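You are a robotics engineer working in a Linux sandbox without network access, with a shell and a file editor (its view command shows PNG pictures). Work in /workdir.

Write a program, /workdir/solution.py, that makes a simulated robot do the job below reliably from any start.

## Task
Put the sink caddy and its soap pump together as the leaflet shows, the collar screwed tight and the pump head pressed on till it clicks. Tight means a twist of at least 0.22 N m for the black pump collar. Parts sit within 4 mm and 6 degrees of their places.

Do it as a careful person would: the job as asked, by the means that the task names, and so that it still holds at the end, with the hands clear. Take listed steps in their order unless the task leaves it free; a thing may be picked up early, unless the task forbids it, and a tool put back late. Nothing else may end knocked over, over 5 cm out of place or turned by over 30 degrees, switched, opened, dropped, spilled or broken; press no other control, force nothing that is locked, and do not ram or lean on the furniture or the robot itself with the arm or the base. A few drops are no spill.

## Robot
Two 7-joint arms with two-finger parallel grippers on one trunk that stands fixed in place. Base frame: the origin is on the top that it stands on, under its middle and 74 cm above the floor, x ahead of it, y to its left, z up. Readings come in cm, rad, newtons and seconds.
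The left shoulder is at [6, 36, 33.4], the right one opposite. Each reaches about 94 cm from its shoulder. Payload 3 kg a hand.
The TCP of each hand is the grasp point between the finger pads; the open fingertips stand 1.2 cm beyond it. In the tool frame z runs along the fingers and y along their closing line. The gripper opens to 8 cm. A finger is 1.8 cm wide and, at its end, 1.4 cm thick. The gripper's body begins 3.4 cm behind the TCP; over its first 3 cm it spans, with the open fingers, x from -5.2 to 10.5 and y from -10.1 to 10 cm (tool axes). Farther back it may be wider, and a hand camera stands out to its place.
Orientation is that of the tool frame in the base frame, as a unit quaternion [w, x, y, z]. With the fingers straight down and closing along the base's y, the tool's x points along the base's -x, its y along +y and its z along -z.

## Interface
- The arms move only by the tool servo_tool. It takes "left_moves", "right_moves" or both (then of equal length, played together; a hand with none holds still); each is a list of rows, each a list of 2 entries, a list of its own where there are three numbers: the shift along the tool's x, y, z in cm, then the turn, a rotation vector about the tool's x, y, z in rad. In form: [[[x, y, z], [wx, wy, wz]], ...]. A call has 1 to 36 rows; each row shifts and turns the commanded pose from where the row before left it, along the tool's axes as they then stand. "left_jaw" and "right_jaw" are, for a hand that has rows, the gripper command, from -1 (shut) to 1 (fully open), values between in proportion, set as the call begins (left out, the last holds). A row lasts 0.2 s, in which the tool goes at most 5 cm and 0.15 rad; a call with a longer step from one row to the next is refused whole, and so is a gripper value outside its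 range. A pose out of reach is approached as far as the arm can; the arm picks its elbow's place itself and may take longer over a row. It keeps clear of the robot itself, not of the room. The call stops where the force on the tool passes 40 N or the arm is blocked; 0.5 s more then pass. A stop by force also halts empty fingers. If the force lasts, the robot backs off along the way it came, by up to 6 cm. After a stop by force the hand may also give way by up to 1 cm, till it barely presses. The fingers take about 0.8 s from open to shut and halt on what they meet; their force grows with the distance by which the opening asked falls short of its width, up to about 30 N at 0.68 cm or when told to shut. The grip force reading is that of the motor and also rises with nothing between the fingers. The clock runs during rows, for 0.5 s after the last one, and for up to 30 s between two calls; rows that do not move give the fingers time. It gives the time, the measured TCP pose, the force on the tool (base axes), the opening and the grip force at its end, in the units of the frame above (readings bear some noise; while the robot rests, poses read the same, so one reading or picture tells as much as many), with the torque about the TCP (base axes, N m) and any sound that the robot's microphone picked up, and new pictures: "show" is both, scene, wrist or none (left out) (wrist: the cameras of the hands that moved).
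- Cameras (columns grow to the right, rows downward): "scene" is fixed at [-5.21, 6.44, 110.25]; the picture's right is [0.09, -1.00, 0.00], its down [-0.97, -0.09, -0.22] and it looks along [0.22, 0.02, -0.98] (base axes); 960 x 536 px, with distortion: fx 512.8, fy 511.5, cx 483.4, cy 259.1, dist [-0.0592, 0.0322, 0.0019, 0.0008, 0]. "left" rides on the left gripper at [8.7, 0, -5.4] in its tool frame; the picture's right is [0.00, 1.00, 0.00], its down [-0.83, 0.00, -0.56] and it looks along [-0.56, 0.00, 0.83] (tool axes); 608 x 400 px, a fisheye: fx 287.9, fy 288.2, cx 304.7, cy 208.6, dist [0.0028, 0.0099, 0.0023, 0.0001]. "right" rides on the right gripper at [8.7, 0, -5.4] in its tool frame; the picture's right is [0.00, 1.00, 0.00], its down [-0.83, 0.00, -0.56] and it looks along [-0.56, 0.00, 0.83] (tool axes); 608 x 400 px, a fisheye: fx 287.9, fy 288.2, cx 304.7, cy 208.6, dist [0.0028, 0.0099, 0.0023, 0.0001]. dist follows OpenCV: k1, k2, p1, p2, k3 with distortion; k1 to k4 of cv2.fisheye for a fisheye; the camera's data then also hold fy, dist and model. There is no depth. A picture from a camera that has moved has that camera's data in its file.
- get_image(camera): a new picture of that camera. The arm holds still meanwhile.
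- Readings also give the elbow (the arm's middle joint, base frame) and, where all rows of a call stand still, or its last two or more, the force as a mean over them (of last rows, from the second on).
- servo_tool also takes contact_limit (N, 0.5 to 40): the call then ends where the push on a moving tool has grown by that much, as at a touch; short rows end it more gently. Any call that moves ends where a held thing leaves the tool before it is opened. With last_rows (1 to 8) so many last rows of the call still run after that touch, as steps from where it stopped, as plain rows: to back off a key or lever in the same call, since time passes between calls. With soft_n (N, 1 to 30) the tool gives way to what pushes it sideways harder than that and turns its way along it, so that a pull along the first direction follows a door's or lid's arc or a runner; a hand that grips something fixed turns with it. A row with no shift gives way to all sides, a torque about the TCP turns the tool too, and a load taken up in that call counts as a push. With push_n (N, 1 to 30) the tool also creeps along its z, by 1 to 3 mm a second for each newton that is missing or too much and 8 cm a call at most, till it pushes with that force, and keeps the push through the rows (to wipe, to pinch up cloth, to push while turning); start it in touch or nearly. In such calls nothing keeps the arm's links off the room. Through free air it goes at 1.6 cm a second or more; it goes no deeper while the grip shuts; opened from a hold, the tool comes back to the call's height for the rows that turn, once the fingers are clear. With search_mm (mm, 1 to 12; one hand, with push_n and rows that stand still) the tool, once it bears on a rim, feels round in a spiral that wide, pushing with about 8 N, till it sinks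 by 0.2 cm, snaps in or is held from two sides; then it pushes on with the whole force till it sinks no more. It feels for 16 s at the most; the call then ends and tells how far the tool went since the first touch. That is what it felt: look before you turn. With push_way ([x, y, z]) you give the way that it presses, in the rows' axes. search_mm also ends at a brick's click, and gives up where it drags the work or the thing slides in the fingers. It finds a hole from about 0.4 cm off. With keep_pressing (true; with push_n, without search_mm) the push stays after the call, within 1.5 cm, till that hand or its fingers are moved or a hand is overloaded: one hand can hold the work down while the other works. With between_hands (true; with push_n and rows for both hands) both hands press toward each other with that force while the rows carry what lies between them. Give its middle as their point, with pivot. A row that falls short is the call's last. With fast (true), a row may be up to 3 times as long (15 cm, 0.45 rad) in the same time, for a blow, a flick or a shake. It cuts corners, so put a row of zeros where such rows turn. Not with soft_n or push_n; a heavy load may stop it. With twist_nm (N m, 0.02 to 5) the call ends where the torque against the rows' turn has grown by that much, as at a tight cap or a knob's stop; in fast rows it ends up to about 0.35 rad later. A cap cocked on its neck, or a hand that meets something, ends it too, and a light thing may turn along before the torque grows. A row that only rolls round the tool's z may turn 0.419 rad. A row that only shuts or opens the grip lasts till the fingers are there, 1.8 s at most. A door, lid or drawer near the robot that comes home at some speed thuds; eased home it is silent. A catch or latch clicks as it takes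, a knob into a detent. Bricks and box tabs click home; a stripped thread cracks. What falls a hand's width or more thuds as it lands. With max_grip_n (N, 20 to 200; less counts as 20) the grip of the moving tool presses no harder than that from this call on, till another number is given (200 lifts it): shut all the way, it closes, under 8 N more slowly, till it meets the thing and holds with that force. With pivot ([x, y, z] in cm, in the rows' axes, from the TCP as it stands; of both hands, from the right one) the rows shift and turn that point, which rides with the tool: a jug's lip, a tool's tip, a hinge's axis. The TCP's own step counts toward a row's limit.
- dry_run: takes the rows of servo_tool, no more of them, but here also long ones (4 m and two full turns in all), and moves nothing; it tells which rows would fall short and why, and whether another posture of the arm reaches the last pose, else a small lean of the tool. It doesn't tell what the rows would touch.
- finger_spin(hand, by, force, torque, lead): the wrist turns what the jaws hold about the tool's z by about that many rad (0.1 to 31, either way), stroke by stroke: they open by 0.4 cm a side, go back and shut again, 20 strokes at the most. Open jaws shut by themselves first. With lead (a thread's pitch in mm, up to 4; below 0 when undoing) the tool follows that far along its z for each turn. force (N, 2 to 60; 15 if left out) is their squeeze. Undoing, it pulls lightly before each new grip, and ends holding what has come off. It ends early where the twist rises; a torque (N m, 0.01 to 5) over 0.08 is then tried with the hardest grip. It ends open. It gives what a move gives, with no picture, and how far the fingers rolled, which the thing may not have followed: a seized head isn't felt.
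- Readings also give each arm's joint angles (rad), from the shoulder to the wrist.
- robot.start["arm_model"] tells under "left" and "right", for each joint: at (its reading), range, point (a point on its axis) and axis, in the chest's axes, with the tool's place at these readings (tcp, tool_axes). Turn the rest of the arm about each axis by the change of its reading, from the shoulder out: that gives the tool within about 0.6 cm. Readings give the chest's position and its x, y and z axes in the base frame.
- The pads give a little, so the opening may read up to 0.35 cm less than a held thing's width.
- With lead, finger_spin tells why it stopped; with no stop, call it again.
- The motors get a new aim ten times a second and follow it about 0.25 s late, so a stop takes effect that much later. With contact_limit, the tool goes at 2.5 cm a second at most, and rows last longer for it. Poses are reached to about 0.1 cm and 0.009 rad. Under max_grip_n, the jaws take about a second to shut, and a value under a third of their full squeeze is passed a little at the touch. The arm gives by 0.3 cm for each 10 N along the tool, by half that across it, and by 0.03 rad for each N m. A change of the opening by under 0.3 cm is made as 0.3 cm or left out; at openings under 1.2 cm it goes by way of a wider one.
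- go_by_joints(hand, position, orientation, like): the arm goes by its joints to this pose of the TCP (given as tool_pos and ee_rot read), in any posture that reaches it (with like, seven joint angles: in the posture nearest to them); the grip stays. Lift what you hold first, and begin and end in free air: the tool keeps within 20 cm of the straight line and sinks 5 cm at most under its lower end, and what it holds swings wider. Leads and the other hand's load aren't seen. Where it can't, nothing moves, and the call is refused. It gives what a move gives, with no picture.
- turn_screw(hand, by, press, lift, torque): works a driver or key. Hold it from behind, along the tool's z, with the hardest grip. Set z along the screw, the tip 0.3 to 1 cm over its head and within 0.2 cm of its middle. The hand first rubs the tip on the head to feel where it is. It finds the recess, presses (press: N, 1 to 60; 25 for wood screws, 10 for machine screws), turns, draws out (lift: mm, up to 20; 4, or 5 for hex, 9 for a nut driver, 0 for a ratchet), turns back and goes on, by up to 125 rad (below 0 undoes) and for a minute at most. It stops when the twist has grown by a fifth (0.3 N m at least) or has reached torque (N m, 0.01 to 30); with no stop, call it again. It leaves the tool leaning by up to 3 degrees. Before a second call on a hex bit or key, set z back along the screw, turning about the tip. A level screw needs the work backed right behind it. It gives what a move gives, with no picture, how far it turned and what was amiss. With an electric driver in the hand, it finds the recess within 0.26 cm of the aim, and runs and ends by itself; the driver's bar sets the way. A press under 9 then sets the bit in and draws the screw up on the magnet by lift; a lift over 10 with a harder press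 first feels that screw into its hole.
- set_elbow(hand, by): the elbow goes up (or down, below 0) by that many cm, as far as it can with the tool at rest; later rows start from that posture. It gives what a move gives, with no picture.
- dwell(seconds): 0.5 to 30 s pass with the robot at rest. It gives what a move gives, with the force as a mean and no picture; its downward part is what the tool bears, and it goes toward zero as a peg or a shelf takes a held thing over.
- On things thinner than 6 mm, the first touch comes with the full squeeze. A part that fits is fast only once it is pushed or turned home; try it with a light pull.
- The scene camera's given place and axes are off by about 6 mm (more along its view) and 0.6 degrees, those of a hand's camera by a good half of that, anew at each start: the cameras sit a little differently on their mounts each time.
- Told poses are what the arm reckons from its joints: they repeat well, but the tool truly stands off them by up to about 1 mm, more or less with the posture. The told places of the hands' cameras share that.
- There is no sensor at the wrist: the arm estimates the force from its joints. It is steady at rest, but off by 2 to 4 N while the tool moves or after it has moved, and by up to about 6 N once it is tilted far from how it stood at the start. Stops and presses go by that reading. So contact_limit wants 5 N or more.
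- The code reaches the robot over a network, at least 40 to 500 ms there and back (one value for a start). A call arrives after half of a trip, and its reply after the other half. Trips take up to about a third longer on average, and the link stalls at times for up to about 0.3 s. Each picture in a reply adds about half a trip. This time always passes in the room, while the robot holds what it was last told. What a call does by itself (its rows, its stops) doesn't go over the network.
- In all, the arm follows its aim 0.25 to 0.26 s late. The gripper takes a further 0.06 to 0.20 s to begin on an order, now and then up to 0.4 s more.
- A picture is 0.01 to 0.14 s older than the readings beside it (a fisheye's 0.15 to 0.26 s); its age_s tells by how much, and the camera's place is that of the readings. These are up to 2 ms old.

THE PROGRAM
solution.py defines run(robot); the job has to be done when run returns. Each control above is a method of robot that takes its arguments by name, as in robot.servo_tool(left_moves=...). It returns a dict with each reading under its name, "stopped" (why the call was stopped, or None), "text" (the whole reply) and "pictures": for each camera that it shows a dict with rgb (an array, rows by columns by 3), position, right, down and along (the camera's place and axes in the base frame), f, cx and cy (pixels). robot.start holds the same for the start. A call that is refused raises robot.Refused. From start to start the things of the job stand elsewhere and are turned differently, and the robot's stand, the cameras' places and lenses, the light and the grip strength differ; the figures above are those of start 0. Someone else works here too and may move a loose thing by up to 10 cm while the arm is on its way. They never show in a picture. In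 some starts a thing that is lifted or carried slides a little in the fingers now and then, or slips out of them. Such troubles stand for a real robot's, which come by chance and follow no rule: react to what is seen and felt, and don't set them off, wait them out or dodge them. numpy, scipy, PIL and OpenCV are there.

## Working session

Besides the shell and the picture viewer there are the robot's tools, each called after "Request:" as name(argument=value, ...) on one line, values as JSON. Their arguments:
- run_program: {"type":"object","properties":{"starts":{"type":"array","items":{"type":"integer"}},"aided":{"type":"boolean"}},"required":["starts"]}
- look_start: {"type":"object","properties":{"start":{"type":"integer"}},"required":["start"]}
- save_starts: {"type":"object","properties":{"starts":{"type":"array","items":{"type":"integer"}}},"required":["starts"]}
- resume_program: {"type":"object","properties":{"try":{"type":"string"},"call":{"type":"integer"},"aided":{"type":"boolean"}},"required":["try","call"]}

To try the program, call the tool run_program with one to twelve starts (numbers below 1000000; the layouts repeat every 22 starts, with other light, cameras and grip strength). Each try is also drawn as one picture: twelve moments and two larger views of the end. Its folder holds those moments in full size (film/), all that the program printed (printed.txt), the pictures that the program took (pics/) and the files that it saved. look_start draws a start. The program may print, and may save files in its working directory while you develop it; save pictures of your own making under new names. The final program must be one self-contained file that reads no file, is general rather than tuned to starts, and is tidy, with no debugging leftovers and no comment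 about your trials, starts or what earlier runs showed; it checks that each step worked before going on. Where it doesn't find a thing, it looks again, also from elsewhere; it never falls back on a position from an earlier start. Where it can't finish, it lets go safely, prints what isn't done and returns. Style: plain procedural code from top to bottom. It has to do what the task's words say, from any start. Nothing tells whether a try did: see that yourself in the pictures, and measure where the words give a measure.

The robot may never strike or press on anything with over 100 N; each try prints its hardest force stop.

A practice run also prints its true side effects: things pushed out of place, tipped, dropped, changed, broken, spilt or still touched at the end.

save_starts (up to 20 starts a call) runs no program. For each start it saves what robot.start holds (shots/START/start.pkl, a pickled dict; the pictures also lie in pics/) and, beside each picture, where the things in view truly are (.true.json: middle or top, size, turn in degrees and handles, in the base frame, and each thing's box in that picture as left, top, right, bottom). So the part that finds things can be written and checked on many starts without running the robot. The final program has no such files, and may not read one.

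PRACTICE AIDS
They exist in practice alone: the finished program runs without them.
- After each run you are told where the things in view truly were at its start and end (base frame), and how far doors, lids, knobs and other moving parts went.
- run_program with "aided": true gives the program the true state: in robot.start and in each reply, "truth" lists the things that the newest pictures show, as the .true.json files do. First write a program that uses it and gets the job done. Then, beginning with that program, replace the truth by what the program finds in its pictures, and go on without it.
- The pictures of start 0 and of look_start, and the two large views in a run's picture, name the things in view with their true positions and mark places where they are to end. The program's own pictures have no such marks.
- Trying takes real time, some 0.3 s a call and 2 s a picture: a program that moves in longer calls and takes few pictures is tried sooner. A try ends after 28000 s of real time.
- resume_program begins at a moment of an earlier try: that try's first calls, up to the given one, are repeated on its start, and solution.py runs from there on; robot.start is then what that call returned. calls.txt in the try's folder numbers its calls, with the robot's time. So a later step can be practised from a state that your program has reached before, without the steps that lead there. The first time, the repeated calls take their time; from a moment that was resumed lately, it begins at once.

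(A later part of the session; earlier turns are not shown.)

```bash
cd /workdir; cat src/65_watch.py src/70_plan.py src/80_handle.py
```

```text
# ---------------------------------------------------------------- choosing where to look from

def imagined_view(hand, tool, joints):
    other = OTHER[hand]
    view = Record(**vars(world.samples[hand]))
    view.tools = {hand: tool, other: tool_now(other)}
    view.balls = {hand: ball_places(hand, joints)[0], other: ball_places(other, joints_now(other))[0]}
    view.boxes = {hand: hand_boxes(8), other: hand_boxes(gap_now(other))}
    return view


def share_seen(view, point, things):
    """How much of a small cloud round the point these things and the robot leave in view."""
    toward = unit(camera_pose(view)[:3, 3] - point)
    return in_sight(point + toward * 1.5 + np.vstack([np.eye(3), -np.eye(3), [[0, 0, 0]]]) * 0.8, view, things).mean()


def watch(hand, point, cost_of, distances=(17, 21, 26, 32), ignore=(), others=None, content=1.8):
    """Bring the hand's camera to see the point; cost_of rates rays from the camera to the point."""
    lens = world.mounts[hand] @ world.lenses[hand]
    blockers = [t for t in world.things.values() if t.name not in ignore]
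    tree = obstacles()
    rays = np.array([turn([-down * DEG, side * DEG, 0])[:3, 2] for side in (0, -30, 30) for down in (0, -18, 18)])
    spots = moved(lens, (rays[:, None] * np.array(distances)[:, None]).reshape(-1, 3))
    tools = [shift(point) @ fingers_down(yaw * DEG, pitch * DEG) @ shift(-spot)
             for yaw in range(0, 360, 15) for pitch in range(-45, 46, 15) for spot in spots]
    tools = np.array([tool_now(hand)] + tools)
    cameras = tools @ lens
    rays = point - cameras[:, :3, 3]
    costs = (cost_of(unit(rays)) + np.linalg.norm(rays, axis=1) / 7 + 1.5 * angle_between(rays, cameras[:, :3, 2]) ** 2
             + 0.5 * lean_cost(tools) + shun(hand, tools))
    others = joints_now(OTHER[hand]) if others is None else others
    set_jaws(hand, 8)
    if costs[0] < costs.min() + content and share_seen(imagined_view(hand, tools[0], joints_now(hand)), point, blockers) > 0.8:
        if arms_apart(hand, ball_places(hand, joints_now(hand)), others)[0] > 0:
            return
    order = 1 + np.argsort(costs[1:] + world.random.random(len(costs) - 1) * 0.6)[:1500]
    theirs = ball_places(OTHER[hand], others).reshape(-1, 3)
    order = order[cdist(tools[order, :3, 3] - tools[order, :3, 2] * 7, theirs).min(axis=1) > 12]
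    best = Record(cost=np.inf)
    for batch in np.array_split(order, max(1, len(order) // 60)):
        if len(batch) == 0 or costs[batch].min() + 1.0 > best.cost:
            break
        batch = batch[hand_room(tools[batch], 8, tree) > 2]
        if len(batch) == 0:
            continue
        routes, extra = postures(hand, tools[batch, None], tree, others)
        for k in np.argsort(extra + costs[batch]):
            cost = extra[k] + costs[batch[k]]
            if cost < best.cost:
                cost += 8 * (1 - share_seen(imagined_view(hand, tools[batch[k]], routes[k, 0]), point, blockers))
            if cost < best.cost:
                best = Record(cost=cost, tool=tools[batch[k]], joints=routes[k, 0])
    if not np.isfinite(best.cost):
        raise Trouble(f'the {hand} camera finds no place to look from')
    note('watch', hand, best.cost, best.tool[:3, 3], best.joints)  # DEV
    travel(hand, best.tool, best.joints)


def from_bearing(bearing, slope):
    """A cost for rays that do not run toward this bearing and downward by this slope."""
    wanted = moved(turn(Z * bearing * DEG) @ turn(Y * slope * DEG), X)
    return lambda rays: 10 * angle_between(rays, wanted) ** 2


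def from_aside(ray, axis):
    """A cost for rays that tell little more than this one does of a shift across the axis."""
    blind = unit(ray - axis * (ray @ axis))
    return lambda rays: 7 * (rays @ blind) ** 2 + 4 * (np.arcsin(-rays[:, 2]) - 0.5) ** 2


# ---------------------------------------------------------------- choosing grips

# For each kind: the turns about its axis that look alike, and its grips (bearing, width between the pads, heights).
HOLDS = {
    'bottle': (4, [(0, 5.6, (8.2, 6.5, 5.0))]),
    'barrel': (24, [(0, 2.18, (11.55, 11.9))]),
    'ball': (24, [(0, 1.4, (0.85,))]),
    'spring': (24, [(0, 1.45, (2.05, 1.75))]),
    'plunger': (24, [(0, 0.9, (3.7, 3.1))]),
    'collar': (24, [(0, 3.75, (2.05, 1.6))]),
    'head': (1, [(bearing, 2.6, (1.3,)) for bearing in (0, 180, 30, -30, 150, 210)]),
    'post': (2, [(0, 1.4, (11.5,)), (90, 1.4, (11.5,))]),
    'rail': (24, [(0, 1.0, (12.3,))]),
    'cup': (24, [(0, 5.6, (3.4,))]),
    'grid': (2, [(90, 5.6, (1.2,))]),
    'brush': (24, [(0, 3.34, (6.4,))]),
    'stone': (2, [(90, 3.8, (1.6,))])}
BACK_OFF = 7.0


def alike(thing):
    """The turns after which the thing looks the same."""
    count, middle = HOLDS[thing.kind][0], thing.shape.middle
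    turns = [turn(Z * 2 * np.pi * k / count) for k in range(count)]
    tips = {'ball': np.array([0, 15, -15, 30, -30]) * DEG, 'spring': (0, np.pi), 'stone': (0, np.pi)}.get(thing.kind, (0,))
    return np.array([one @ turn_about(middle, Y * tip) for tip in tips for one in turns])


def grips(thing):
    """Ways to hold the thing: the tool's pose in its axes, the width between the pads and a cost."""
    found = []
    for bearing, width, heights in HOLDS[thing.kind][1]:
        for rank, height in enumerate(heights):
            for pitch in (0,) if thing.kind == 'ball' else range(-105, 106, 15):
                for across, deep in ((0, 0.5), (0, 0.85), (0.55 * np.sign(pitch), 0.85), (-0.55 * np.sign(pitch), 0.85))[:4 if pitch else 2]:
                    pose = shift(Z * height) @ fingers_down(bearing * DEG, pitch * DEG) @ shift(-across, 0, -deep)
                    if box_room(moved(inverse(pose), thing.shape.cloud), width + 0.25) > 0:
                        found.append(Record(pose=pose, width=width, open=min(8, width + 1.6),
                                            cost=0.4 * rank + 1.2 * (deep - 0.5) + abs(across) + 0.2 * bool(bearing % 90)))
    return found


def lean_cost(tools):
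    """Upright hands are the easiest to place."""
    return 1.1 * angle_between(tools[..., :3, 2], -Z) ** 2


def best_chain(hand, chains, costs, tree):
    """Of these chains of tool poses, the one that costs least with its arm's posture: number, joints and cost."""
    order = np.argsort(costs)[:np.isfinite(costs).sum()][:16]
    if len(order) == 0:
        return Record(cost=np.inf)
    routes, extra = postures(hand, chains[order], tree, world.arms[OTHER[hand]].rest)
    extra += costs[order] + shun(hand, chains[order, 0])
    return Record(number=order[extra.argmin()], joints=routes[extra.argmin()], cost=extra.min(), chain=chains[order[extra.argmin()]])


def shun(hand, tools):
    """A cost for poses like those at which this hand has met trouble."""
    cost = np.zeros(len(tools))
    for other, tool in world.troubles:
        apart = np.linalg.norm(tools[:, :3, 3] - tool[:3, 3], axis=1) / 8 + np.linalg.norm(turn_of(tools @ inverse(tool)), axis=1) / 0.6
        cost += 4 * np.exp(-apart ** 2) * (other == hand)
    return cost


def chain_costs(chains, gap, scene):
    """What it costs the hand to pass these chains of poses; the second of each is the tightest."""
    costs = lean_cost(chains[:, 1])
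    for k in (1, 0, *range(2, chains.shape[1])):
        free = np.flatnonzero(np.isfinite(costs))
        if len(free):
            costs[free[hand_room(chains[free, k], gap, scene.all) < (0.07 if k == 1 else 0.3)]] = np.inf
    for k in np.flatnonzero(np.isfinite(costs)):
        costs[k] += 2.5 * np.exp(-box_room(moved(inverse(chains[k, 1]), scene.others.data), gap) / 0.6)
    return costs


def make_scene(skip, close=()):
    return Record(all=obstacles(skip), others=obstacles([*skip, *close], BOARD_TOP + 0.1))


def pick_options(thing, grip, scene):
    tools = thing.pose @ alike(thing) @ grip.pose
    lift = shift(Z * (7.5 if thing.kind == 'barrel' else 5))
    chains = np.stack([tools @ shift(-Z * BACK_OFF), tools, lift @ tools, tools @ shift(-Z * 2.5)], axis=1)
    return chains, chain_costs(chains, grip.open, scene)


def place_options(thing, grip, seat, scene):
    """The chains of tool poses that set the thing into the seat; it is let go early where the fingers need it."""
    poses = seat.pose @ alike(thing)[:1 if seat.exact else None]
    for early in np.arange(0, seat.early + 0.01, 0.2):
        tools = shift(-seat.way * early) @ poses @ grip.pose
        chains = np.stack([shift(-seat.way * (seat.depth + 3)) @ poses @ grip.pose, tools, tools @ shift(-Z * BACK_OFF), tools @ shift(-Z * 2.5)], axis=1)
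        costs = chain_costs(chains, min(8, grip.width + 1.0), scene) + early + 1.2 * (tools[:, :3, 0] @ Y) ** 2
        if np.isfinite(costs).any():
            break
    return chains, costs, poses, early


def make_seat(pose, depth, on=(), way=-Z, early=0.0, exact=False):
    """Where a thing is to go: it comes along way, and is depth cm from its pose when it enters the things it is set on."""
    return Record(pose=pose, depth=depth, on=on, way=np.asarray(way, float), early=early, exact=exact)


def plan_move(thing, seat, hands):
    """The best hand and grip to take the thing to the seat (None: there is none); the first hand is preferred."""
    there, here = make_scene([thing.name], seat.on), make_scene([thing.name])
    turns, options = alike(thing), []
    for grip in grips(thing):
        least = lean_cost(thing.pose @ turns @ grip.pose).min() + lean_cost(seat.pose @ turns @ grip.pose).min()
        options.append((grip.cost + least, len(options), grip))
    best = None
    for least, _, grip in sorted(options):
        if best and 1.5 * least + 1.2 > best.cost or least > 7:
            break
        pick_chains, pick_costs = pick_options(thing, grip, here)
        if not np.isfinite(pick_costs.min()):
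            continue
        place_chains, place_costs, poses, early = place_options(thing, grip, seat, there)
        for rank, hand in enumerate(hands):
            cost = grip.cost + 2.0 * rank
            if not cost + pick_costs.min() + place_costs.min() + 0.7 < (best.cost if best else np.inf):
                continue
            pick = best_chain(hand, pick_chains, pick_costs, here.all)
            place = best_chain(hand, place_chains, place_costs, there.all) if np.isfinite(pick.cost) else pick
            cost += pick.cost + place.cost
            if cost < (best.cost if best else np.inf):
                best = Record(hand=hand, grip=grip, cost=cost, pick=pick, turn=turns[pick.number], place=place)
    return best


# ---------------------------------------------------------------- picking up and setting in

IN_HAND = [0.3, 0.04, 0.3, 0.015, 0.12, 0.015]
STEADY = [0.04] * 3 + [0.001] * 3
UNSURE = [0.12] * 3 + [0.002] * 3


def pose_of(thing):
    return thing.pose if thing.hand is None else tool_now(thing.hand) @ thing.pose


def refit(thing, views):
    """Fit a thing that rests about where it was thought to be."""
    tilt = 0.005
    spread = [0.4, 0.4, 0.05, tilt, tilt, 0.001 if HOLDS[thing.kind][0] > 4 and abs(thing.pose[2, 2]) > 0.7 else 0.1]
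    adjust([thing], views, [loosen_thing(thing, spread)] + [loosen(view, 'nudge', np.zeros(3), STEADY) for view in views])
    dev_fit('refit', [thing], views)  # DEV


def pick(thing, plan):
    """Take the thing as planned and lift it."""
    hand, grip = plan.hand, plan.grip
    thing.pose = thing.pose @ plan.turn
    make_way(hand, plan.pick.joints)
    set_jaws(hand, grip.open)
    travel(hand, plan.pick.chain[0], plan.pick.joints[0])
    views = [take_view(hand)]
    refit(thing, views)
    servo(hand, [thing.pose @ grip.pose @ shift(-Z * 2.5)], step=1.0)
    views.append(take_view(hand))
    refit(thing, views)
    stop = servo(hand, [thing.pose @ grip.pose], step=0.4, contact_limit=9)
    set_jaws(hand, 0)
    note('gripped', thing.name, stop, gap_now(hand), grip.width, force_now(hand))  # DEV
    if abs(gap_now(hand) - grip.width + 0.12) > 0.4:
        raise Trouble(f'the {thing.name} was not gripped')
    off = inverse(tool_now(hand)) @ thing.pose @ grip.pose
    thing.hand, thing.pose = hand, shift(off[:3, 3] * [1, 0, 1]) @ turn(turn_of(off) * Y) @ inverse(grip.pose)
    lift = plan.pick.chain[2] @ inverse(plan.pick.chain[1])
    servo(hand, [shift(Z * 1.0) @ world.aims[hand], lift @ world.aims[hand]], step=1.0)
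    note('lifted', gap_now(hand), force_now(hand))  # DEV


def onto(thing, pose):
    """The tool's pose that puts the held thing there, turned no further than its shape asks for."""
    now = pose_of(thing)
    if HOLDS[thing.kind][0] > 4:
        now = turn(turn_between(now[:3, 2], pose[:3, 2])) @ now
        now[:3, 3] = pose[:3, 3]
    else:
        now = min(pose @ alike(thing), key=lambda other: np.linalg.norm(turn_of(other @ inverse(now))))
    return now @ inverse(thing.pose)


def measure_both(thing, targets, point, reaches=(8, 5, 3, 2, 1.5)):
    """Fit the held thing and what it is to go into, round the point, with both hands' cameras."""
    views = [take_view(thing.hand)] + ([take_view(OTHER[thing.hand])] if world.watched else [])
    loose = [loosen_thing(thing, IN_HAND)] + [loosen(view, 'nudge', np.zeros(3), UNSURE) for view in views[1:]]
    loose += [loosen(target, 'pose', point, [0.12] * 3 + [LEANS.get(target.kind, 0.003)] * 2 + [0.002]) for target in targets]
    adjust([thing, *targets], views, loose, reaches, point)
    dev_fit('both', [thing, *targets], views, point)  # DEV


EASY = ('cup', 'grid', 'stone', 'brush')
LEANS = {'plunger': 0.01, 'post': 0.015, 'barrel': 0.005}


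def carry(thing, plan, seat, point):
    """Bring the held thing before its seat, with the other hand's camera looking at the point from aside."""
    hand = thing.hand
    place_chains, place_costs, poses, early = place_options(thing, plan.grip, seat, make_scene([thing.name], seat.on))
    place = best_chain(hand, place_chains, place_costs, obstacles())
    if not np.isfinite(place.cost):
        raise Trouble(f'the {thing.name} cannot be brought to its place')
    make_way(hand, place.joints)
    travel(hand, place.chain[0], place.joints[0])
    hover = shift(-seat.way * (seat.depth + 0.7)) @ poses[place.number] @ plan.grip.pose
    servo(hand, [shift(-seat.way * 0.5) @ hover], step=1.0)
    ray = unit(point - (hover @ world.lenses[hand])[:3, 3])
    world.watched = False
    if thing.kind not in EASY:
        try:
            watch(OTHER[hand], point, from_aside(ray, seat.way), ignore=[thing.name, *seat.on], others=place.joints)
            world.watched = True
        except Trouble as trouble:
            note(trouble)  # DEV
    return early


def let_go(thing, gap):
    hand = thing.hand
    thing.hand, thing.pose = None, pose_of(thing)
    set_jaws(hand, min(8, gap))
    servo(hand, [world.aims[hand] @ shift(-Z * 2), world.aims[hand] @ shift(-Z * BACK_OFF)], step=1.0)


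def slide_in(thing, goal, way, depth, force=10):
    """Move the held thing along way to the goal, feeling for the hole if it meets a rim; returns how far it falls short."""
    hand = thing.hand
    tool = onto(thing, goal)
    servo(hand, [shift(-way * (depth + 0.35)) @ tool], step=0.4)
    stop = servo(hand, [tool], step=0.15, contact_limit=7)
    short = (tool - tool_now(hand))[:3, 3] @ way
    note('slid', thing.name, stop, 'short', short, force_now(hand), (tool_now(hand) - tool)[:3, 3])  # DEV
    if short > 0.25:
        servo(hand, [], still=2, push_n=force, search_mm=4, push_way=(way @ tool_now(hand)[:3, :3]).tolist())
        short = (tool - tool_now(hand))[:3, 3] @ way
        note('searched', world.reply['stopped'], 'short', short, force_now(hand), (tool_now(hand) - tool)[:3, 3], dev_text())  # DEV
    return short
```

```bash
cd /workdir; cat dev/harness.py dev/exp2.py dev/exp4.py dev/exp5.py dev/exp6.py dev/build.py
```

```text
import pickle, time, glob, os, json, traceback
np.set_printoptions(precision=2, suppress=True, linewidth=220)
DEV = Record(n=0, calls=0, t0=time.time(), truth={}, fits=0)
NAMES={'square soap bottle':'bottle','white pump barrel':'barrel','steel valve ball':'ball','pump spring':'spring','pump plunger':'plunger','square rail post':'post','steel cloth rail':'rail','slatted drip grid':'grid','scouring stone':'stone','orange brush cup':'cup','wooden palm brush':'brush','black pump collar':'collar','steel pump head':'head','caddy leaflet':'leaflet','blue pump board':'pump board','blue caddy board':'caddy board','green caddy base':'base'}
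def note(*a):
    a=[round(float(x),2) if isinstance(x,(float,np.floating)) else x for x in a]
    print('[%d t%.0f r%.0f]'%(DEV.calls,world.reply['t'],time.time()-DEV.t0),*a,file=open('log.txt','a'))
def dev_text():
    import re
    t=world.reply['text'];return ' | '.join(l for l in t.split('\n') if not re.match(r'(left_|right_|chest|t:|truth)',l))[:500]
class Spy:
    def __init__(s,robot): s.r=robot;s.Refused=robot.Refused;s.start=robot.start
    def __getattr__(s,k):
        f=getattr(s.r,k)
        def call(**kw):
            try: r=f(**kw)
            except s.Refused as e:
                note('REFUSED',k,str(e)[:100],kw.get('hand'),joints_now(kw.get('hand','left')),np.array(kw.get('like',[0])));raise
            DEV.calls+=1
            if r.get('truth'):
                DEV.truth.update(truth_list(r['truth']))
            if r.get('stopped') and 'contact_limit' not in kw: note('STOP',k,r['stopped'][:150])
            if 'leant' in r.get('text',''): note('LEANT',[l for l in r['text'].split('\n') if 'leant' in l])
            for key in r:
                if 'sound' in key or 'heard' in key: note('SOUND',k,r[key])
            return r
        return call
def truth_list(truth):
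    out={}
    for t in truth:
        n=NAMES.get(t['name'])
        if n=='post': n='post 2' if 'post 1' in out else 'post 1'
        if n: out[n]=t
    return out
def tr(*names):
    return ' '.join('%s=%s y%s t%s'%(n,DEV.truth[n]['centre'],DEV.truth[n]['yaw'],DEV.truth[n]['tilt']) for n in names if n in DEV.truth)
def truth_things(truth):
    out={}
    for n,t in truth.items():
        th=make_thing(n,np.eye(4))
        R=turn(Z*(t['yaw']+90)*DEG)
        if t['tilt']>60 and n!='ball': R=turn(Z*(t['yaw']+90)*DEG)@turn(-Y*np.pi/2)
        th.pose=shift(t['centre'])@R@shift(-th.shape.middle)
        out[n]=th
    return out
def slim(view):
    v=Record(**vars(view));v.image=np.clip(v.image,0,255).astype(np.uint8);v.slopes=v.strokes=v.colours=v.wide=None;return v
def things_state():
    return {n:{k:v for k,v in vars(t).items() if k not in('shape','rough')} for n,t in world.things.items()}
def dev_view(view):
    view.id=DEV.calls
    pickle.dump(dict(view=slim(view),things=things_state(),mounts=world.mounts,truth=dict(DEV.truth)),open('w%04d.pkl'%DEV.calls,'wb'))
def dev_fit(tag,things,views,point=None):
    ims=[]
    for view in views[-3:]:
        c=moved(parent_pose(things[0],view)@things[0].pose,things[0].shape.middle) if point is None else point
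        r=things[0].shape.radius+1 if point is None else 4.5
        uv=project(view,c);h=int(np.clip(r/np.linalg.norm(camera_pose(view)[:3,3]-c)*290,24,199))
        x,y=np.clip(uv-h,0,[608-2*h,400-2*h]).astype(int);im=view.image[y:y+2*h,x:x+2*h].astype(np.float32);sc=400/(2*h)
        im=cv2.resize((np.clip(im/np.percentile(im,99.5),0,1)**0.8*255).astype(np.uint8),(400,400),interpolation=cv2.INTER_CUBIC)
        for t in things:
            s=outline(t,view,with_neighbours(things))
            if len(s[0]):
                for u,v in (project(view,moved(parent_pose(t,view)@t.pose,s[0]))-[x,y]+0.5)*sc-0.5: cv2.circle(im,(int(u*4),int(v*4)),4,(255,0,255) if t is things[0] else (0,255,255),-1,cv2.LINE_AA,2)
        ims.append(im[::-1,::-1])
    im=np.ascontiguousarray(np.hstack(ims));cv2.putText(im,'%d %s %s'%(DEV.calls,tag,things[0].name),(4,16),0,0.55,(255,255,0),2)
    cv2.imwrite('f%04d_%s.jpg'%(DEV.calls,tag),im[...,::-1])
    note(tag,*['%s %s s%.2f'%(t.name,moved(pose_of(t),t.shape.middle),edge_support(t,views,things)[0])+(' lean%s'%(pose_of(t)[:2,2]/DEG)) for t in things],'TRUE',tr(*[t.name for t in things]))
def dev_mark(tag):
    w={k:v for k,v in vars(world).items() if k not in('robot','things','reply')}
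    pickle.dump(dict(w=w,things=things_state(),reply={k:v for k,v in world.reply.items() if k!='pictures'},calls=DEV.calls,truth=DEV.truth,tag=tag),open('ck_%04d.pkl'%DEV.calls,'wb'))
    note('=== MARK',tag)
def dev_restore(file):
    c=pickle.load(open(file,'rb'));vars(world).update(c['w']);world.reply=c['reply'];DEV.calls=c['calls'];DEV.truth=c['truth']
    world.things={}
    for n,d in c['things'].items():
        world.things[n]=make_thing(n,d['pose']);vars(world.things[n]).update(d)
    return c['tag']
def dev_resume(robot):
    """True if this is a resumed try (state comes from /workdir/resume.txt)."""
    if 'arm_model' in robot.start and robot.start.get('t',0)==0: return None
    tag=dev_restore(open('/workdir/resume.txt').read().strip());world.robot=robot
    note('resumed',tag,robot.start.get('t'),world.reply['t'])
    return tag
def truth_world():
    T=truth_things(DEV.truth)
    if 'pump board' not in T: T['pump board']=make_thing('pump board',T['barrel'].pose@shift(-8.5,7.2,-0.8))
    if 'caddy board' not in T: T['caddy board']=make_thing('caddy board',T['post 1'].pose@turn(-Z*np.pi/2)@shift(-9.5,-6.2,-1.0))
    if 'base' not in T:
        m=(T['pump board'].pose[:3,3]+T['caddy board'].pose[:3,3])/2-[2.8,0,0]
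        T['base']=make_thing('base',shift(29 if m[0]<31.5 else 34,round((m[1]-0.8)/5)*5+0.8,0))
    world.things=T;b=T['base'].pose[:3,3];world.origin=b*[1,1,0]
def one_thread():
    import ctypes
    cv2.setNumThreads(1)
        lib=ctypes.CDLL(l)
        for n in ('openblas_set_num_threads','scipy_openblas_set_num_threads64_','scipy_openblas_set_num_threads','openblas_set_num_threads64_'):
            if hasattr(lib,n): getattr(lib,n)(1)
try: one_thread()
except Exception: pass
def calibrate():
    base=world.things['base'];views=[];point=moved(base.pose,[0,0,2])
    for hand in HANDS:
        side=1 if hand=='left' else -1
        for bearing,slope in ((-side*90,55),(0,75),(side*70,60)):
            watch(hand,point,from_bearing(bearing,slope),(22,26),['base'])
            views.append(take_view(hand))
        park(hand)
    loose=[loosen_thing(base,[1,1,0.04,0.001,0.001,0.02])]+[loosen(world.mounts,h,world.lenses[h][:3,3],[0.3]*3+[0.006]*3) for h in HANDS]+[loosen(v,'nudge',np.zeros(3),STEADY) for v in views]
    adjust([base],views,loose,(8,6,4,3,2,1.5))
    note('base',base.pose[:3,3],tr('base'),edge_support(base,views),[moved(world.mounts[h],world.lenses[h][:3,3])-world.lenses[h][:3,3] for h in HANDS])
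def put(name,seat_of,on,hands,entry,force=10,release=True):
    T=world.things;thing=T[name];seat=seat_of()
    t=time.time();plan=plan_move(thing,seat,hands);note('plan',name,time.time()-t,plan.hand,plan.cost,plan.grip.pose[:3,3],plan.grip.pose[:3,2],plan.pick.joints[0],plan.place.joints[0])
    pick(thing,plan)
    point=moved(seat.pose,entry)-seat.way*seat.depth
    early=carry(thing,plan,seat,point)
    measure_both(thing,[T[n] for n in on],point)
    seat=seat_of()
    short=slide_in(thing,shift(-seat.way*early)@seat.pose,seat.way,seat.depth-early,force)
    note('early',early,'short',short)
    if release: done(thing,plan,seat)
    return plan,seat
def done(thing,plan,seat):
    let_go(thing,plan.grip.width+1.0)
    views=[take_view(h) for h in HANDS]
    dev_fit('after',[thing],views,moved(thing.pose,thing.shape.middle+Z*thing.shape.middle[2]*0.7))
def run(robot):
    robot=Spy(robot)
    try: steps(robot)
    except Exception: note(traceback.format_exc());print(traceback.format_exc()[-600:])
def steps(robot):
    tag=dev_resume(robot)
    order=['start','bottle','barrel','ball','spring','plunger','collar','spin','head']
    k=order.index(tag) if tag else 0
    L=('left','right')
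    for step in order[k:]:
        if step=='start':
            wake(robot);DEV.truth=truth_list(robot.start['truth']);truth_world()
            world.samples={h:slim(make_view(robot.start['pictures'][h],h)) for h in HANDS}
            park('right');park('left');calibrate();continue
        dev_mark(step);T=world.things
        if step=='bottle': put('bottle',lambda:make_seat(T['base'].pose@shift(-1.41,9.8,0.75),1.65,['base']),['base'],L,[0,0,0])
        if step=='barrel':
            plan=None
            put('barrel',lambda:make_seat(T['bottle'].pose@shift(0,0,1.05),10.55,['bottle'],early=0.4),['bottle'],L,[0,0,0])
        if step=='ball': put('ball',lambda:make_seat(T['barrel'].pose@shift(0,0,11.8),0.0,['barrel'],early=0.2),['barrel'],L,[0,0,0])
        if step=='spring': put('spring',lambda:make_seat(T['barrel'].pose@shift(0,0,10.7),1.1,['barrel'],early=0.6),['barrel'],L,[0,0,0])
        if step=='plunger': put('plunger',lambda:make_seat(T['barrel'].pose@shift(0,0,10.6),1.2,['barrel'],early=0.4),['barrel'],L,[0,0,0])
    dev_mark('collar')
exec_steps=None
def reply_text(): return dev_text()
def do_collar():
    T=world.things;c=T['collar']
    T['ball'].pose=T['barrel'].pose@shift(0,0,7.0);T['spring'].pose=T['barrel'].pose@shift(0,0,8.45)
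    seat=make_seat(T['bottle'].pose@shift(0,0,10.6),5.3,['bottle','barrel','plunger','spring','ball'])
    t=time.time();plan=plan_move(c,seat,('left','right'));note('plan',time.time()-t,plan.hand,plan.cost,plan.grip.pose[:3,3],plan.grip.pose[:3,2])
    pick(c,plan);hand=plan.hand
    point=moved(T['plunger'].pose,Z*4.28)
    carry(c,plan,seat,point)
    measure_both(c,[T['plunger'],T['barrel']],point)
    top=moved(T['plunger'].pose,Z*4.28);note('stem top',top,'barrel top',moved(T['barrel'].pose,Z*11.8),tr('plunger','barrel','bottle'))
    slide_in(c,shift(top-Z*3.0),-Z,3.0)
    dev_fit('mid',[c],[take_view(OTHER[hand])],top)
    neck=moved(T['barrel'].pose,Z*10.55)
    servo(hand,[onto(c,shift(neck[0],neck[1],top[2]-3.3))],step=0.2)
    stop=servo(hand,[onto(c,shift(neck[0],neck[1],10.6))],step=0.1,contact_limit=6)
    note('down',stop,pose_of(c)[:3,3],force_now(hand))
    dev_fit('down',[c],[take_view(OTHER[hand]),take_view(hand)],neck)
    let_go(c,5)
    world.plan=plan
def do_spin():
    T=world.things;c=T['collar'];hand=world.plan.hand
    views=[take_view(h) for h in HANDS]
    adjust([c],views,[loosen_thing(c,[0.1,0.1,0.4,0.05,0.05,0.001])]);dev_fit('rest',[c],views)
    park(OTHER[hand])
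    axis=moved(T['barrel'].pose,Z*10.55);z=c.pose[2,3]+2.3
    tools=np.array([shift(axis[0],axis[1],z)@fingers_down(y*DEG) for y in range(0,360,30)])
    ch=np.stack([tools@shift(-Z*7),tools],axis=1)
    b=best_chain(hand,ch,np.zeros(len(ch)),obstacles())
    travel(hand,b.chain[0],b.joints[0]);servo(hand,[b.chain[1]],step=1,contact_limit=8)
    for k in range(4):
        world.reply=world.robot.finger_spin(hand=hand,by=6.3,force=20,torque=0.3,lead=3.0)
        note('spin',tool_now(hand)[:3,3],joints_now(hand),gap_now(hand),dev_text())
        world.aims[hand]=tool_now(hand)
        take_view(hand);note(tr('collar','bottle','barrel','plunger'))
        if 'twist' in dev_text() or 'torque' in dev_text(): break
    set_jaws(hand,6);servo(hand,[world.aims[hand]@shift(-Z*7)],step=1)
    c.pose=shift(axis[0],axis[1],max(10.7,DEV.truth['collar']['centre'][2]-1.39))
def do_head():
    T=world.things;c=T['head'];P=T['plunger']
    P.pose=shift(T['collar'].pose[0,3],T['collar'].pose[1,3],P.pose[2,3]);take_view('left')
    top=moved(P.pose,Z*4.28)
    seat=make_seat(shift(top-Z*1.5),1.5,['bottle','barrel','plunger','spring','ball','collar'],exact=True)
    t=time.time();plan=plan_move(c,seat,('left',));note('plan',time.time()-t,plan.hand,plan.cost,plan.grip.pose[:3,3],plan.grip.pose[:3,2])
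    pick(c,plan);hand=plan.hand
    carry(c,plan,seat,top)
    measure_both(c,[T['collar']],top)
    top[:2]=T['collar'].pose[:2,3];note('stem top',top,tr('plunger','collar'))
    slide_in(c,shift(top-Z*0.35),-Z,0.35)
    note(pose_of(c)[:3,3]-top,tr('plunger','head'))
    for k in range(12):
        stop=servo(hand,[shift(-Z*0.2)@world.aims[hand]],step=0.1,still=2,contact_limit=25)
        note('press',stop,pose_of(c)[:3,3]-top,force_now(hand),dev_text())
        dev_fit('press',[c],[take_view(OTHER[hand])],top);note(tr('plunger','head'))
        if stop or force_now(hand)[2]>33: break
    let_go(c,4.2)
    dev_fit('after',[c],[take_view(h) for h in HANDS],top);note(tr('plunger','spring','head','collar'))
    set_jaws(hand,0)
    tool=shift(top+Z*(2.33+1.2))@turn(turn_between(tool_now(hand)[:3,2],-Z))@shift(-tool_now(hand)[:3,3])@tool_now(hand)
    servo(hand,[shift(Z*1)@tool],step=1);servo(hand,[shift(-Z*2.5)@tool],step=0.2,contact_limit=6);note('touch',tool_now(hand)[:3,3]-top)
    for f in (15,22,30):
        servo(hand,[],still=10,push_n=f);note('push',f,tool_now(hand)[:3,3]-top,force_now(hand),dev_text());take_view(OTHER[hand]);note(tr('plunger','head'))
    servo(hand,[shift(Z*5)@world.aims[hand]],step=1)
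    dev_fit('after',[c],[take_view(h) for h in HANDS],top);note(tr('plunger','spring','head','collar'))
    raise Trouble('enough')
def do_post(name,y):
    T=world.things
    put(name,lambda:make_seat(T['base'].pose@shift(3.813,y,0.4),2.0,['base']),['base'],('right','left'),[0,0,0])
def rail_seat(inside):
    T=world.things;hole=lambda p:moved(T[p].pose,Z*11.607)
    way=unit(hole('post 1')-hole('post 2'))
    return make_seat(shift(hole('post 2')+way*(inside-0.7))@turn(turn_between(Z,-way)),inside,['post 1','post 2'],way)
def do_rail():
    T=world.things;r=T['rail'];R=T['post 2'];Lp=T['post 1']
    seat=rail_seat(10.7)
    t=time.time();plan=plan_move(r,seat,('right',));note('plan',time.time()-t,plan.hand,plan.cost,plan.grip.pose[:3,3],plan.grip.pose[:3,2])
    pick(r,plan);hand=plan.hand
    v=take_view(hand);adjust([r],[v],[loosen_thing(r,IN_HAND)],(12,8,5,3,2));dev_fit('held',[r],[v])
    point=moved(R.pose,Z*11.607)-seat.way*0.7
    carry(r,plan,seat,point)
    measure_both(r,[R],point)
    seat=rail_seat(10.7)
    slide_in(r,rail_seat(2.5).pose,seat.way,2.5)
    stop=servo(hand,[onto(r,seat.pose)],step=0.5,contact_limit=8);note(stop,force_now(hand))
    let_go(r,3.2)
def do_rail2():
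    T=world.things;r=T['rail'];R=T['post 2'];Lp=T['post 1'];hand='right'
    views=[take_view(h) for h in HANDS]
    adjust([r],views,[loosen(r,'pose',moved(R.pose,Z*11.607),[0.05,0.3,0.05,0.1,0.001,0.1])],(20,14,9,6,4,2));dev_fit('rest',[r],views)
    HOLDS['rail']=(24,[(0,1.7,(19.7,))])
    seat=rail_seat(18.45)
    t=time.time();plan=plan_move(r,seat,('right',));note('plan',time.time()-t,plan.hand,plan.cost,plan.grip.pose[:3,3],plan.grip.pose[:3,2])
    r.pose=r.pose@plan.turn;set_jaws(hand,4)
    travel(hand,plan.pick.chain[0],plan.pick.joints[0])
    servo(hand,[plan.pick.chain[1]],step=1,contact_limit=7);set_jaws(hand,0);note('gripped',gap_now(hand),force_now(hand),tr('rail'))
    r.hand,r.pose=hand,inverse(plan.grip.pose)
    servo(hand,[onto(r,rail_seat(10.7).pose)],step=0.3,contact_limit=7)
    stop=servo(hand,[onto(r,rail_seat(14.8).pose)],step=0.5,contact_limit=8);note(stop,force_now(hand),tr('rail'))
    point=moved(Lp.pose,Z*11.607)-seat.way*0.7
    watch(OTHER[hand],point,from_bearing(20,25),ignore=['rail','post 1'])
    measure_both(r,[Lp],point)
    seat=rail_seat(18.45)
    slide_in(r,seat.pose,seat.way,2.5)
    let_go(r,3.2);dev_fit('after',[r],[take_view(h) for h in HANDS]);note(tr('post 1','post 2','rail'))
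def lay(name,edge_x,floor,half,roll=31):
    T=world.things;th=T[name]
    def seat_of():
        return make_seat(T['base'].pose@shift(edge_x,0.777,floor)@turn(-Y*roll*DEG)@shift(half,0,0),0.5,['base']+(['grid'] if name=='stone' else []))
    seat=seat_of()
    t=time.time();plan=plan_move(th,seat,('right','left'));note('plan',time.time()-t,plan.hand,plan.cost,plan.grip.pose[:3,3],plan.grip.pose[:3,2],plan.place.joints[0])
    pick(th,plan);hand=plan.hand
    point=moved(seat.pose,[0,0,0])
    carry(th,plan,seat,point)
    measure_both(th,[T['base']],point)
    seat=seat_of()
    slide_in(th,seat.pose,-Z,0.5)
    dev_fit('laid',[th],[take_view(h) for h in HANDS])
    th.hand,th.pose=None,pose_of(th)
    for g in (0.5,1.0,1.6,2.3):
        set_jaws(hand,plan.grip.width+g);take_view(OTHER[hand]);note('open',gap_now(hand),tr(name))
    servo(hand,[world.aims[hand]@shift(-Z*2),world.aims[hand]@shift(-Z*7)],step=1)
    th.pose=T['base'].pose@shift(edge_x+half,0.777,floor)
    dev_fit('after',[th],[take_view(h) for h in HANDS])
    world.plan=plan
def push_grid():
    T=world.things;hand=world.plan.hand;B=T['base'].pose
    set_jaws(hand,8)
    tools=np.array([B@shift(-4.6-5.45,0.777,2.4+0.3+1.2)@fingers_down(y*DEG) for y in (90,270)])
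    ch=np.stack([shift(-1.6,0,6)@tools,shift(-1.6,0,0)@tools,tools],axis=1)
    b=best_chain(hand,ch,np.where(hand_room(tools,8,obstacles(['grid']))>0,0,np.inf),obstacles())
    travel(hand,b.chain[0],b.joints[0]);servo(hand,[b.chain[1]],step=1,contact_limit=8)
    for k in range(6):
        stop=servo(hand,[shift(X*(-1.0+0.25*k))@b.chain[2]],step=0.1,contact_limit=6)
        take_view(OTHER[hand]);note('push',k,stop,tool_now(hand)[:3,3]-B[:3,3],force_now(hand),tr('grid'))
        if stop: break
    servo(hand,[shift(-X*0.7)@world.aims[hand],b.chain[0]],step=1)
    T['grid'].pose=B@shift(-1.815,0.777,1.88)
    dev_fit('after',[T['grid']],[take_view(h) for h in HANDS])
def steps(robot):
    tag=dev_resume(robot)
    order=['start','bottle','barrel','ball','spring','plunger','collar','spin','head','post 1','post 2','rail','rail2','cup','grid','push','stone','brush']
    k=order.index(tag) if tag else 0
    L=('left','right');Rr=L[::-1]
    for step in (order[k:] if tag else ['start','bottle']+order[9:]):
        if step=='start':
            wake(robot);DEV.truth=truth_list(robot.start['truth']);truth_world()
            world.samples={h:slim(make_view(robot.start['pictures'][h],h)) for h in HANDS}
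            park('right');park('left');calibrate();continue
        dev_mark(step);T=world.things
        if step=='bottle': put('bottle',lambda:make_seat(T['base'].pose@shift(-1.41,9.8,0.65),1.75,['base']),['base'],L,[0,0,0])
        if step=='barrel': put('barrel',lambda:make_seat(T['bottle'].pose@shift(0,0,1.05),10.55,['bottle'],early=0.4),['bottle'],L,[0,0,0])
        if step=='ball': put('ball',lambda:make_seat(T['barrel'].pose@shift(0,0,11.8),0.0,['barrel'],early=0.2),['barrel'],L,[0,0,0])
        if step=='spring': put('spring',lambda:make_seat(T['barrel'].pose@shift(0,0,10.7),1.1,['barrel'],early=0.6),['barrel'],L,[0,0,0])
        if step=='plunger': put('plunger',lambda:make_seat(T['barrel'].pose@shift(0,0,10.6),1.2,['barrel'],early=0.4),['barrel'],L,[0,0,0])
        if step=='collar': do_collar()
        if step=='spin': do_spin()
        if step=='head': do_head()
        if step=='post 1': do_post('post 1',4.507)
        if step=='post 2': do_post('post 2',-11.521)
        if step=='rail': do_rail()
        if step=='rail2': do_rail2()
        if step=='cup': put('cup',lambda:make_seat(T['base'].pose@shift(-1.804,-8.819,1.0),1.4,['base']),['base'],Rr,[0,0,0])
        if step=='grid': lay('grid',-5.25,2.45,2.8)
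        if step=='push': push_grid()
        if step=='stone': lay('stone',-3.7,3.1,1.9)
        if step=='brush': put('brush',lambda:make_seat(T['cup'].pose@shift(0,0,0.4),3.6,['cup']),['cup'],Rr,[0,0,0])
    dev_mark('end')
def run(robot):
    robot=Spy(robot)
    try: steps(robot)
    except Exception: note(traceback.format_exc());print(traceback.format_exc()[-300:])
def steps(robot):
    pickle.dump({k:v for k,v in robot.start.items()},open('start.pkl','wb'))
    wake(robot);DEV.truth=truth_list(robot.start['truth'])
    world.samples={h:slim(make_view(robot.start['pictures'][h],h)) for h in HANDS}
    park('right');park('left')
    dev_view(make_view(world.robot.get_image(camera='scene')['pictures']['scene']))
    truth_world();T=world.things;world.things={n:T[n] for n in ('base','leaflet')};world.floor=15.0
    B=world.origin
    for hand,side in zip(HANDS,(1,-1)):
        for spot,bearing,slope,far in (((-14,31),180,78,32),((9,31),0,65,34),((-2,35),90,55,38),((-8,16),-120,65,32)):
            try:
                watch(hand,B+[spot[0],side*spot[1],1],from_bearing(side*bearing,slope),(far,),content=0)
                take_view(hand)
            except Trouble as t: note(t)
        park(hand)
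    world.things=T;world.floor=0.0
    truth_world()
    for hand,side in zip(HANDS,(1,-1)):
        for bearing,slope in ((-side*90,55),(0,75),(side*70,60)):
            watch(hand,B+Z*2,from_bearing(bearing,slope),(22,26),['base'],content=0);take_view(hand)
        park(hand)
    pickle.dump(DEV.truth,open('truth.pkl','wb'))
def steps(robot):
    wake(robot);DEV.truth=truth_list(robot.start['truth'])
    world.samples={h:slim(make_view(robot.start['pictures'][h],h)) for h in HANDS}
    park('right');park('left');world.robot.get_image(camera='scene');truth_world();world.floor=0.0
    T=world.things;k=int(os.getcwd().split('start')[-1])%3
    calibrate()
    r=T['rail'];home=r.pose.copy();hand='right'
    at,pitch,width=((17.55,0,1.0),(19.45,0,1.7),(19.3,40,1.7))[k]
    p=moved(r.pose,Z*at);way=r.pose[:3,2];yaw=np.arctan2(-way[1],-way[0])
    tool=shift(p)@fingers_down(yaw,pitch*DEG)@shift(-Z*0.3)
    b=best_chain(hand,np.array([[tool@shift(-Z*7),tool]]),np.zeros(1),obstacles());note('rail',k,b.cost,p,tr('rail'))
    set_jaws(hand,3.5);travel(hand,b.chain[0],b.joints[0]);servo(hand,[tool],step=1,contact_limit=8);f0=force_now(hand);set_jaws(hand,0)
    note('gripped',gap_now(hand),world.reply['right_finger_force'],force_now(hand))
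    servo(hand,[shift(Z*1)@tool,shift(Z*4)@tool],step=0.5);take_view(hand);note('lifted',gap_now(hand),force_now(hand),world.reply['right_torque'],tr('rail'))
    for i in range(3):
        world.reply=world.robot.dwell(seconds=8);take_view(hand);note('dwelt',force_now(hand),tr('rail'))
    servo(hand,[shift(-X*3+Z*4)@tool,shift(Z*4)@tool],step=3);take_view(hand);note('shaken',tr('rail'))
    servo(hand,[tool],step=0.5,contact_limit=8);set_jaws(hand,3.5);servo(hand,[tool@shift(-Z*7)],step=1)
    B=T['base'].pose
    for n,y in (('post 3',4.507),('post 4',-11.521)):
        T[n]=make_thing('post',B@shift(3.813,y,0.4));T[n].name=n
    T['rail 2']=make_thing('rail 2',B@shift(3.813,6.3,12)@turn(X*np.pi/2))
    Rr=('right','left')
    dev_mark('cup');put('cup',lambda:make_seat(T['base'].pose@shift(-1.804,-8.819,1.0),1.4,['base']),['base'],Rr,[0,0,0])
    dev_mark('grid');lay('grid',-5.25,2.45,2.8)
    dev_mark('push');push_grid()
    dev_mark('stone');lay('stone',-3.7,3.1,1.9)
    dev_mark('brush');put('brush',lambda:make_seat(T['cup'].pose@shift(0,0,0.4),3.6,['cup']),['cup'],Rr,[0,0,0])
import glob,sys
def text(extra=None,upto=None):
    fs=sorted(glob.glob('/workdir/src/[0-9]*.py'))
    s=''.join(open(f).read() for f in fs)
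    for e in (extra or []): s+='\n\n'+open(e).read()
    return s
if __name__=='__main__':
    open('/workdir/solution.py','w').write(text(sys.argv[1:]).rstrip('\n')+'\n')
```

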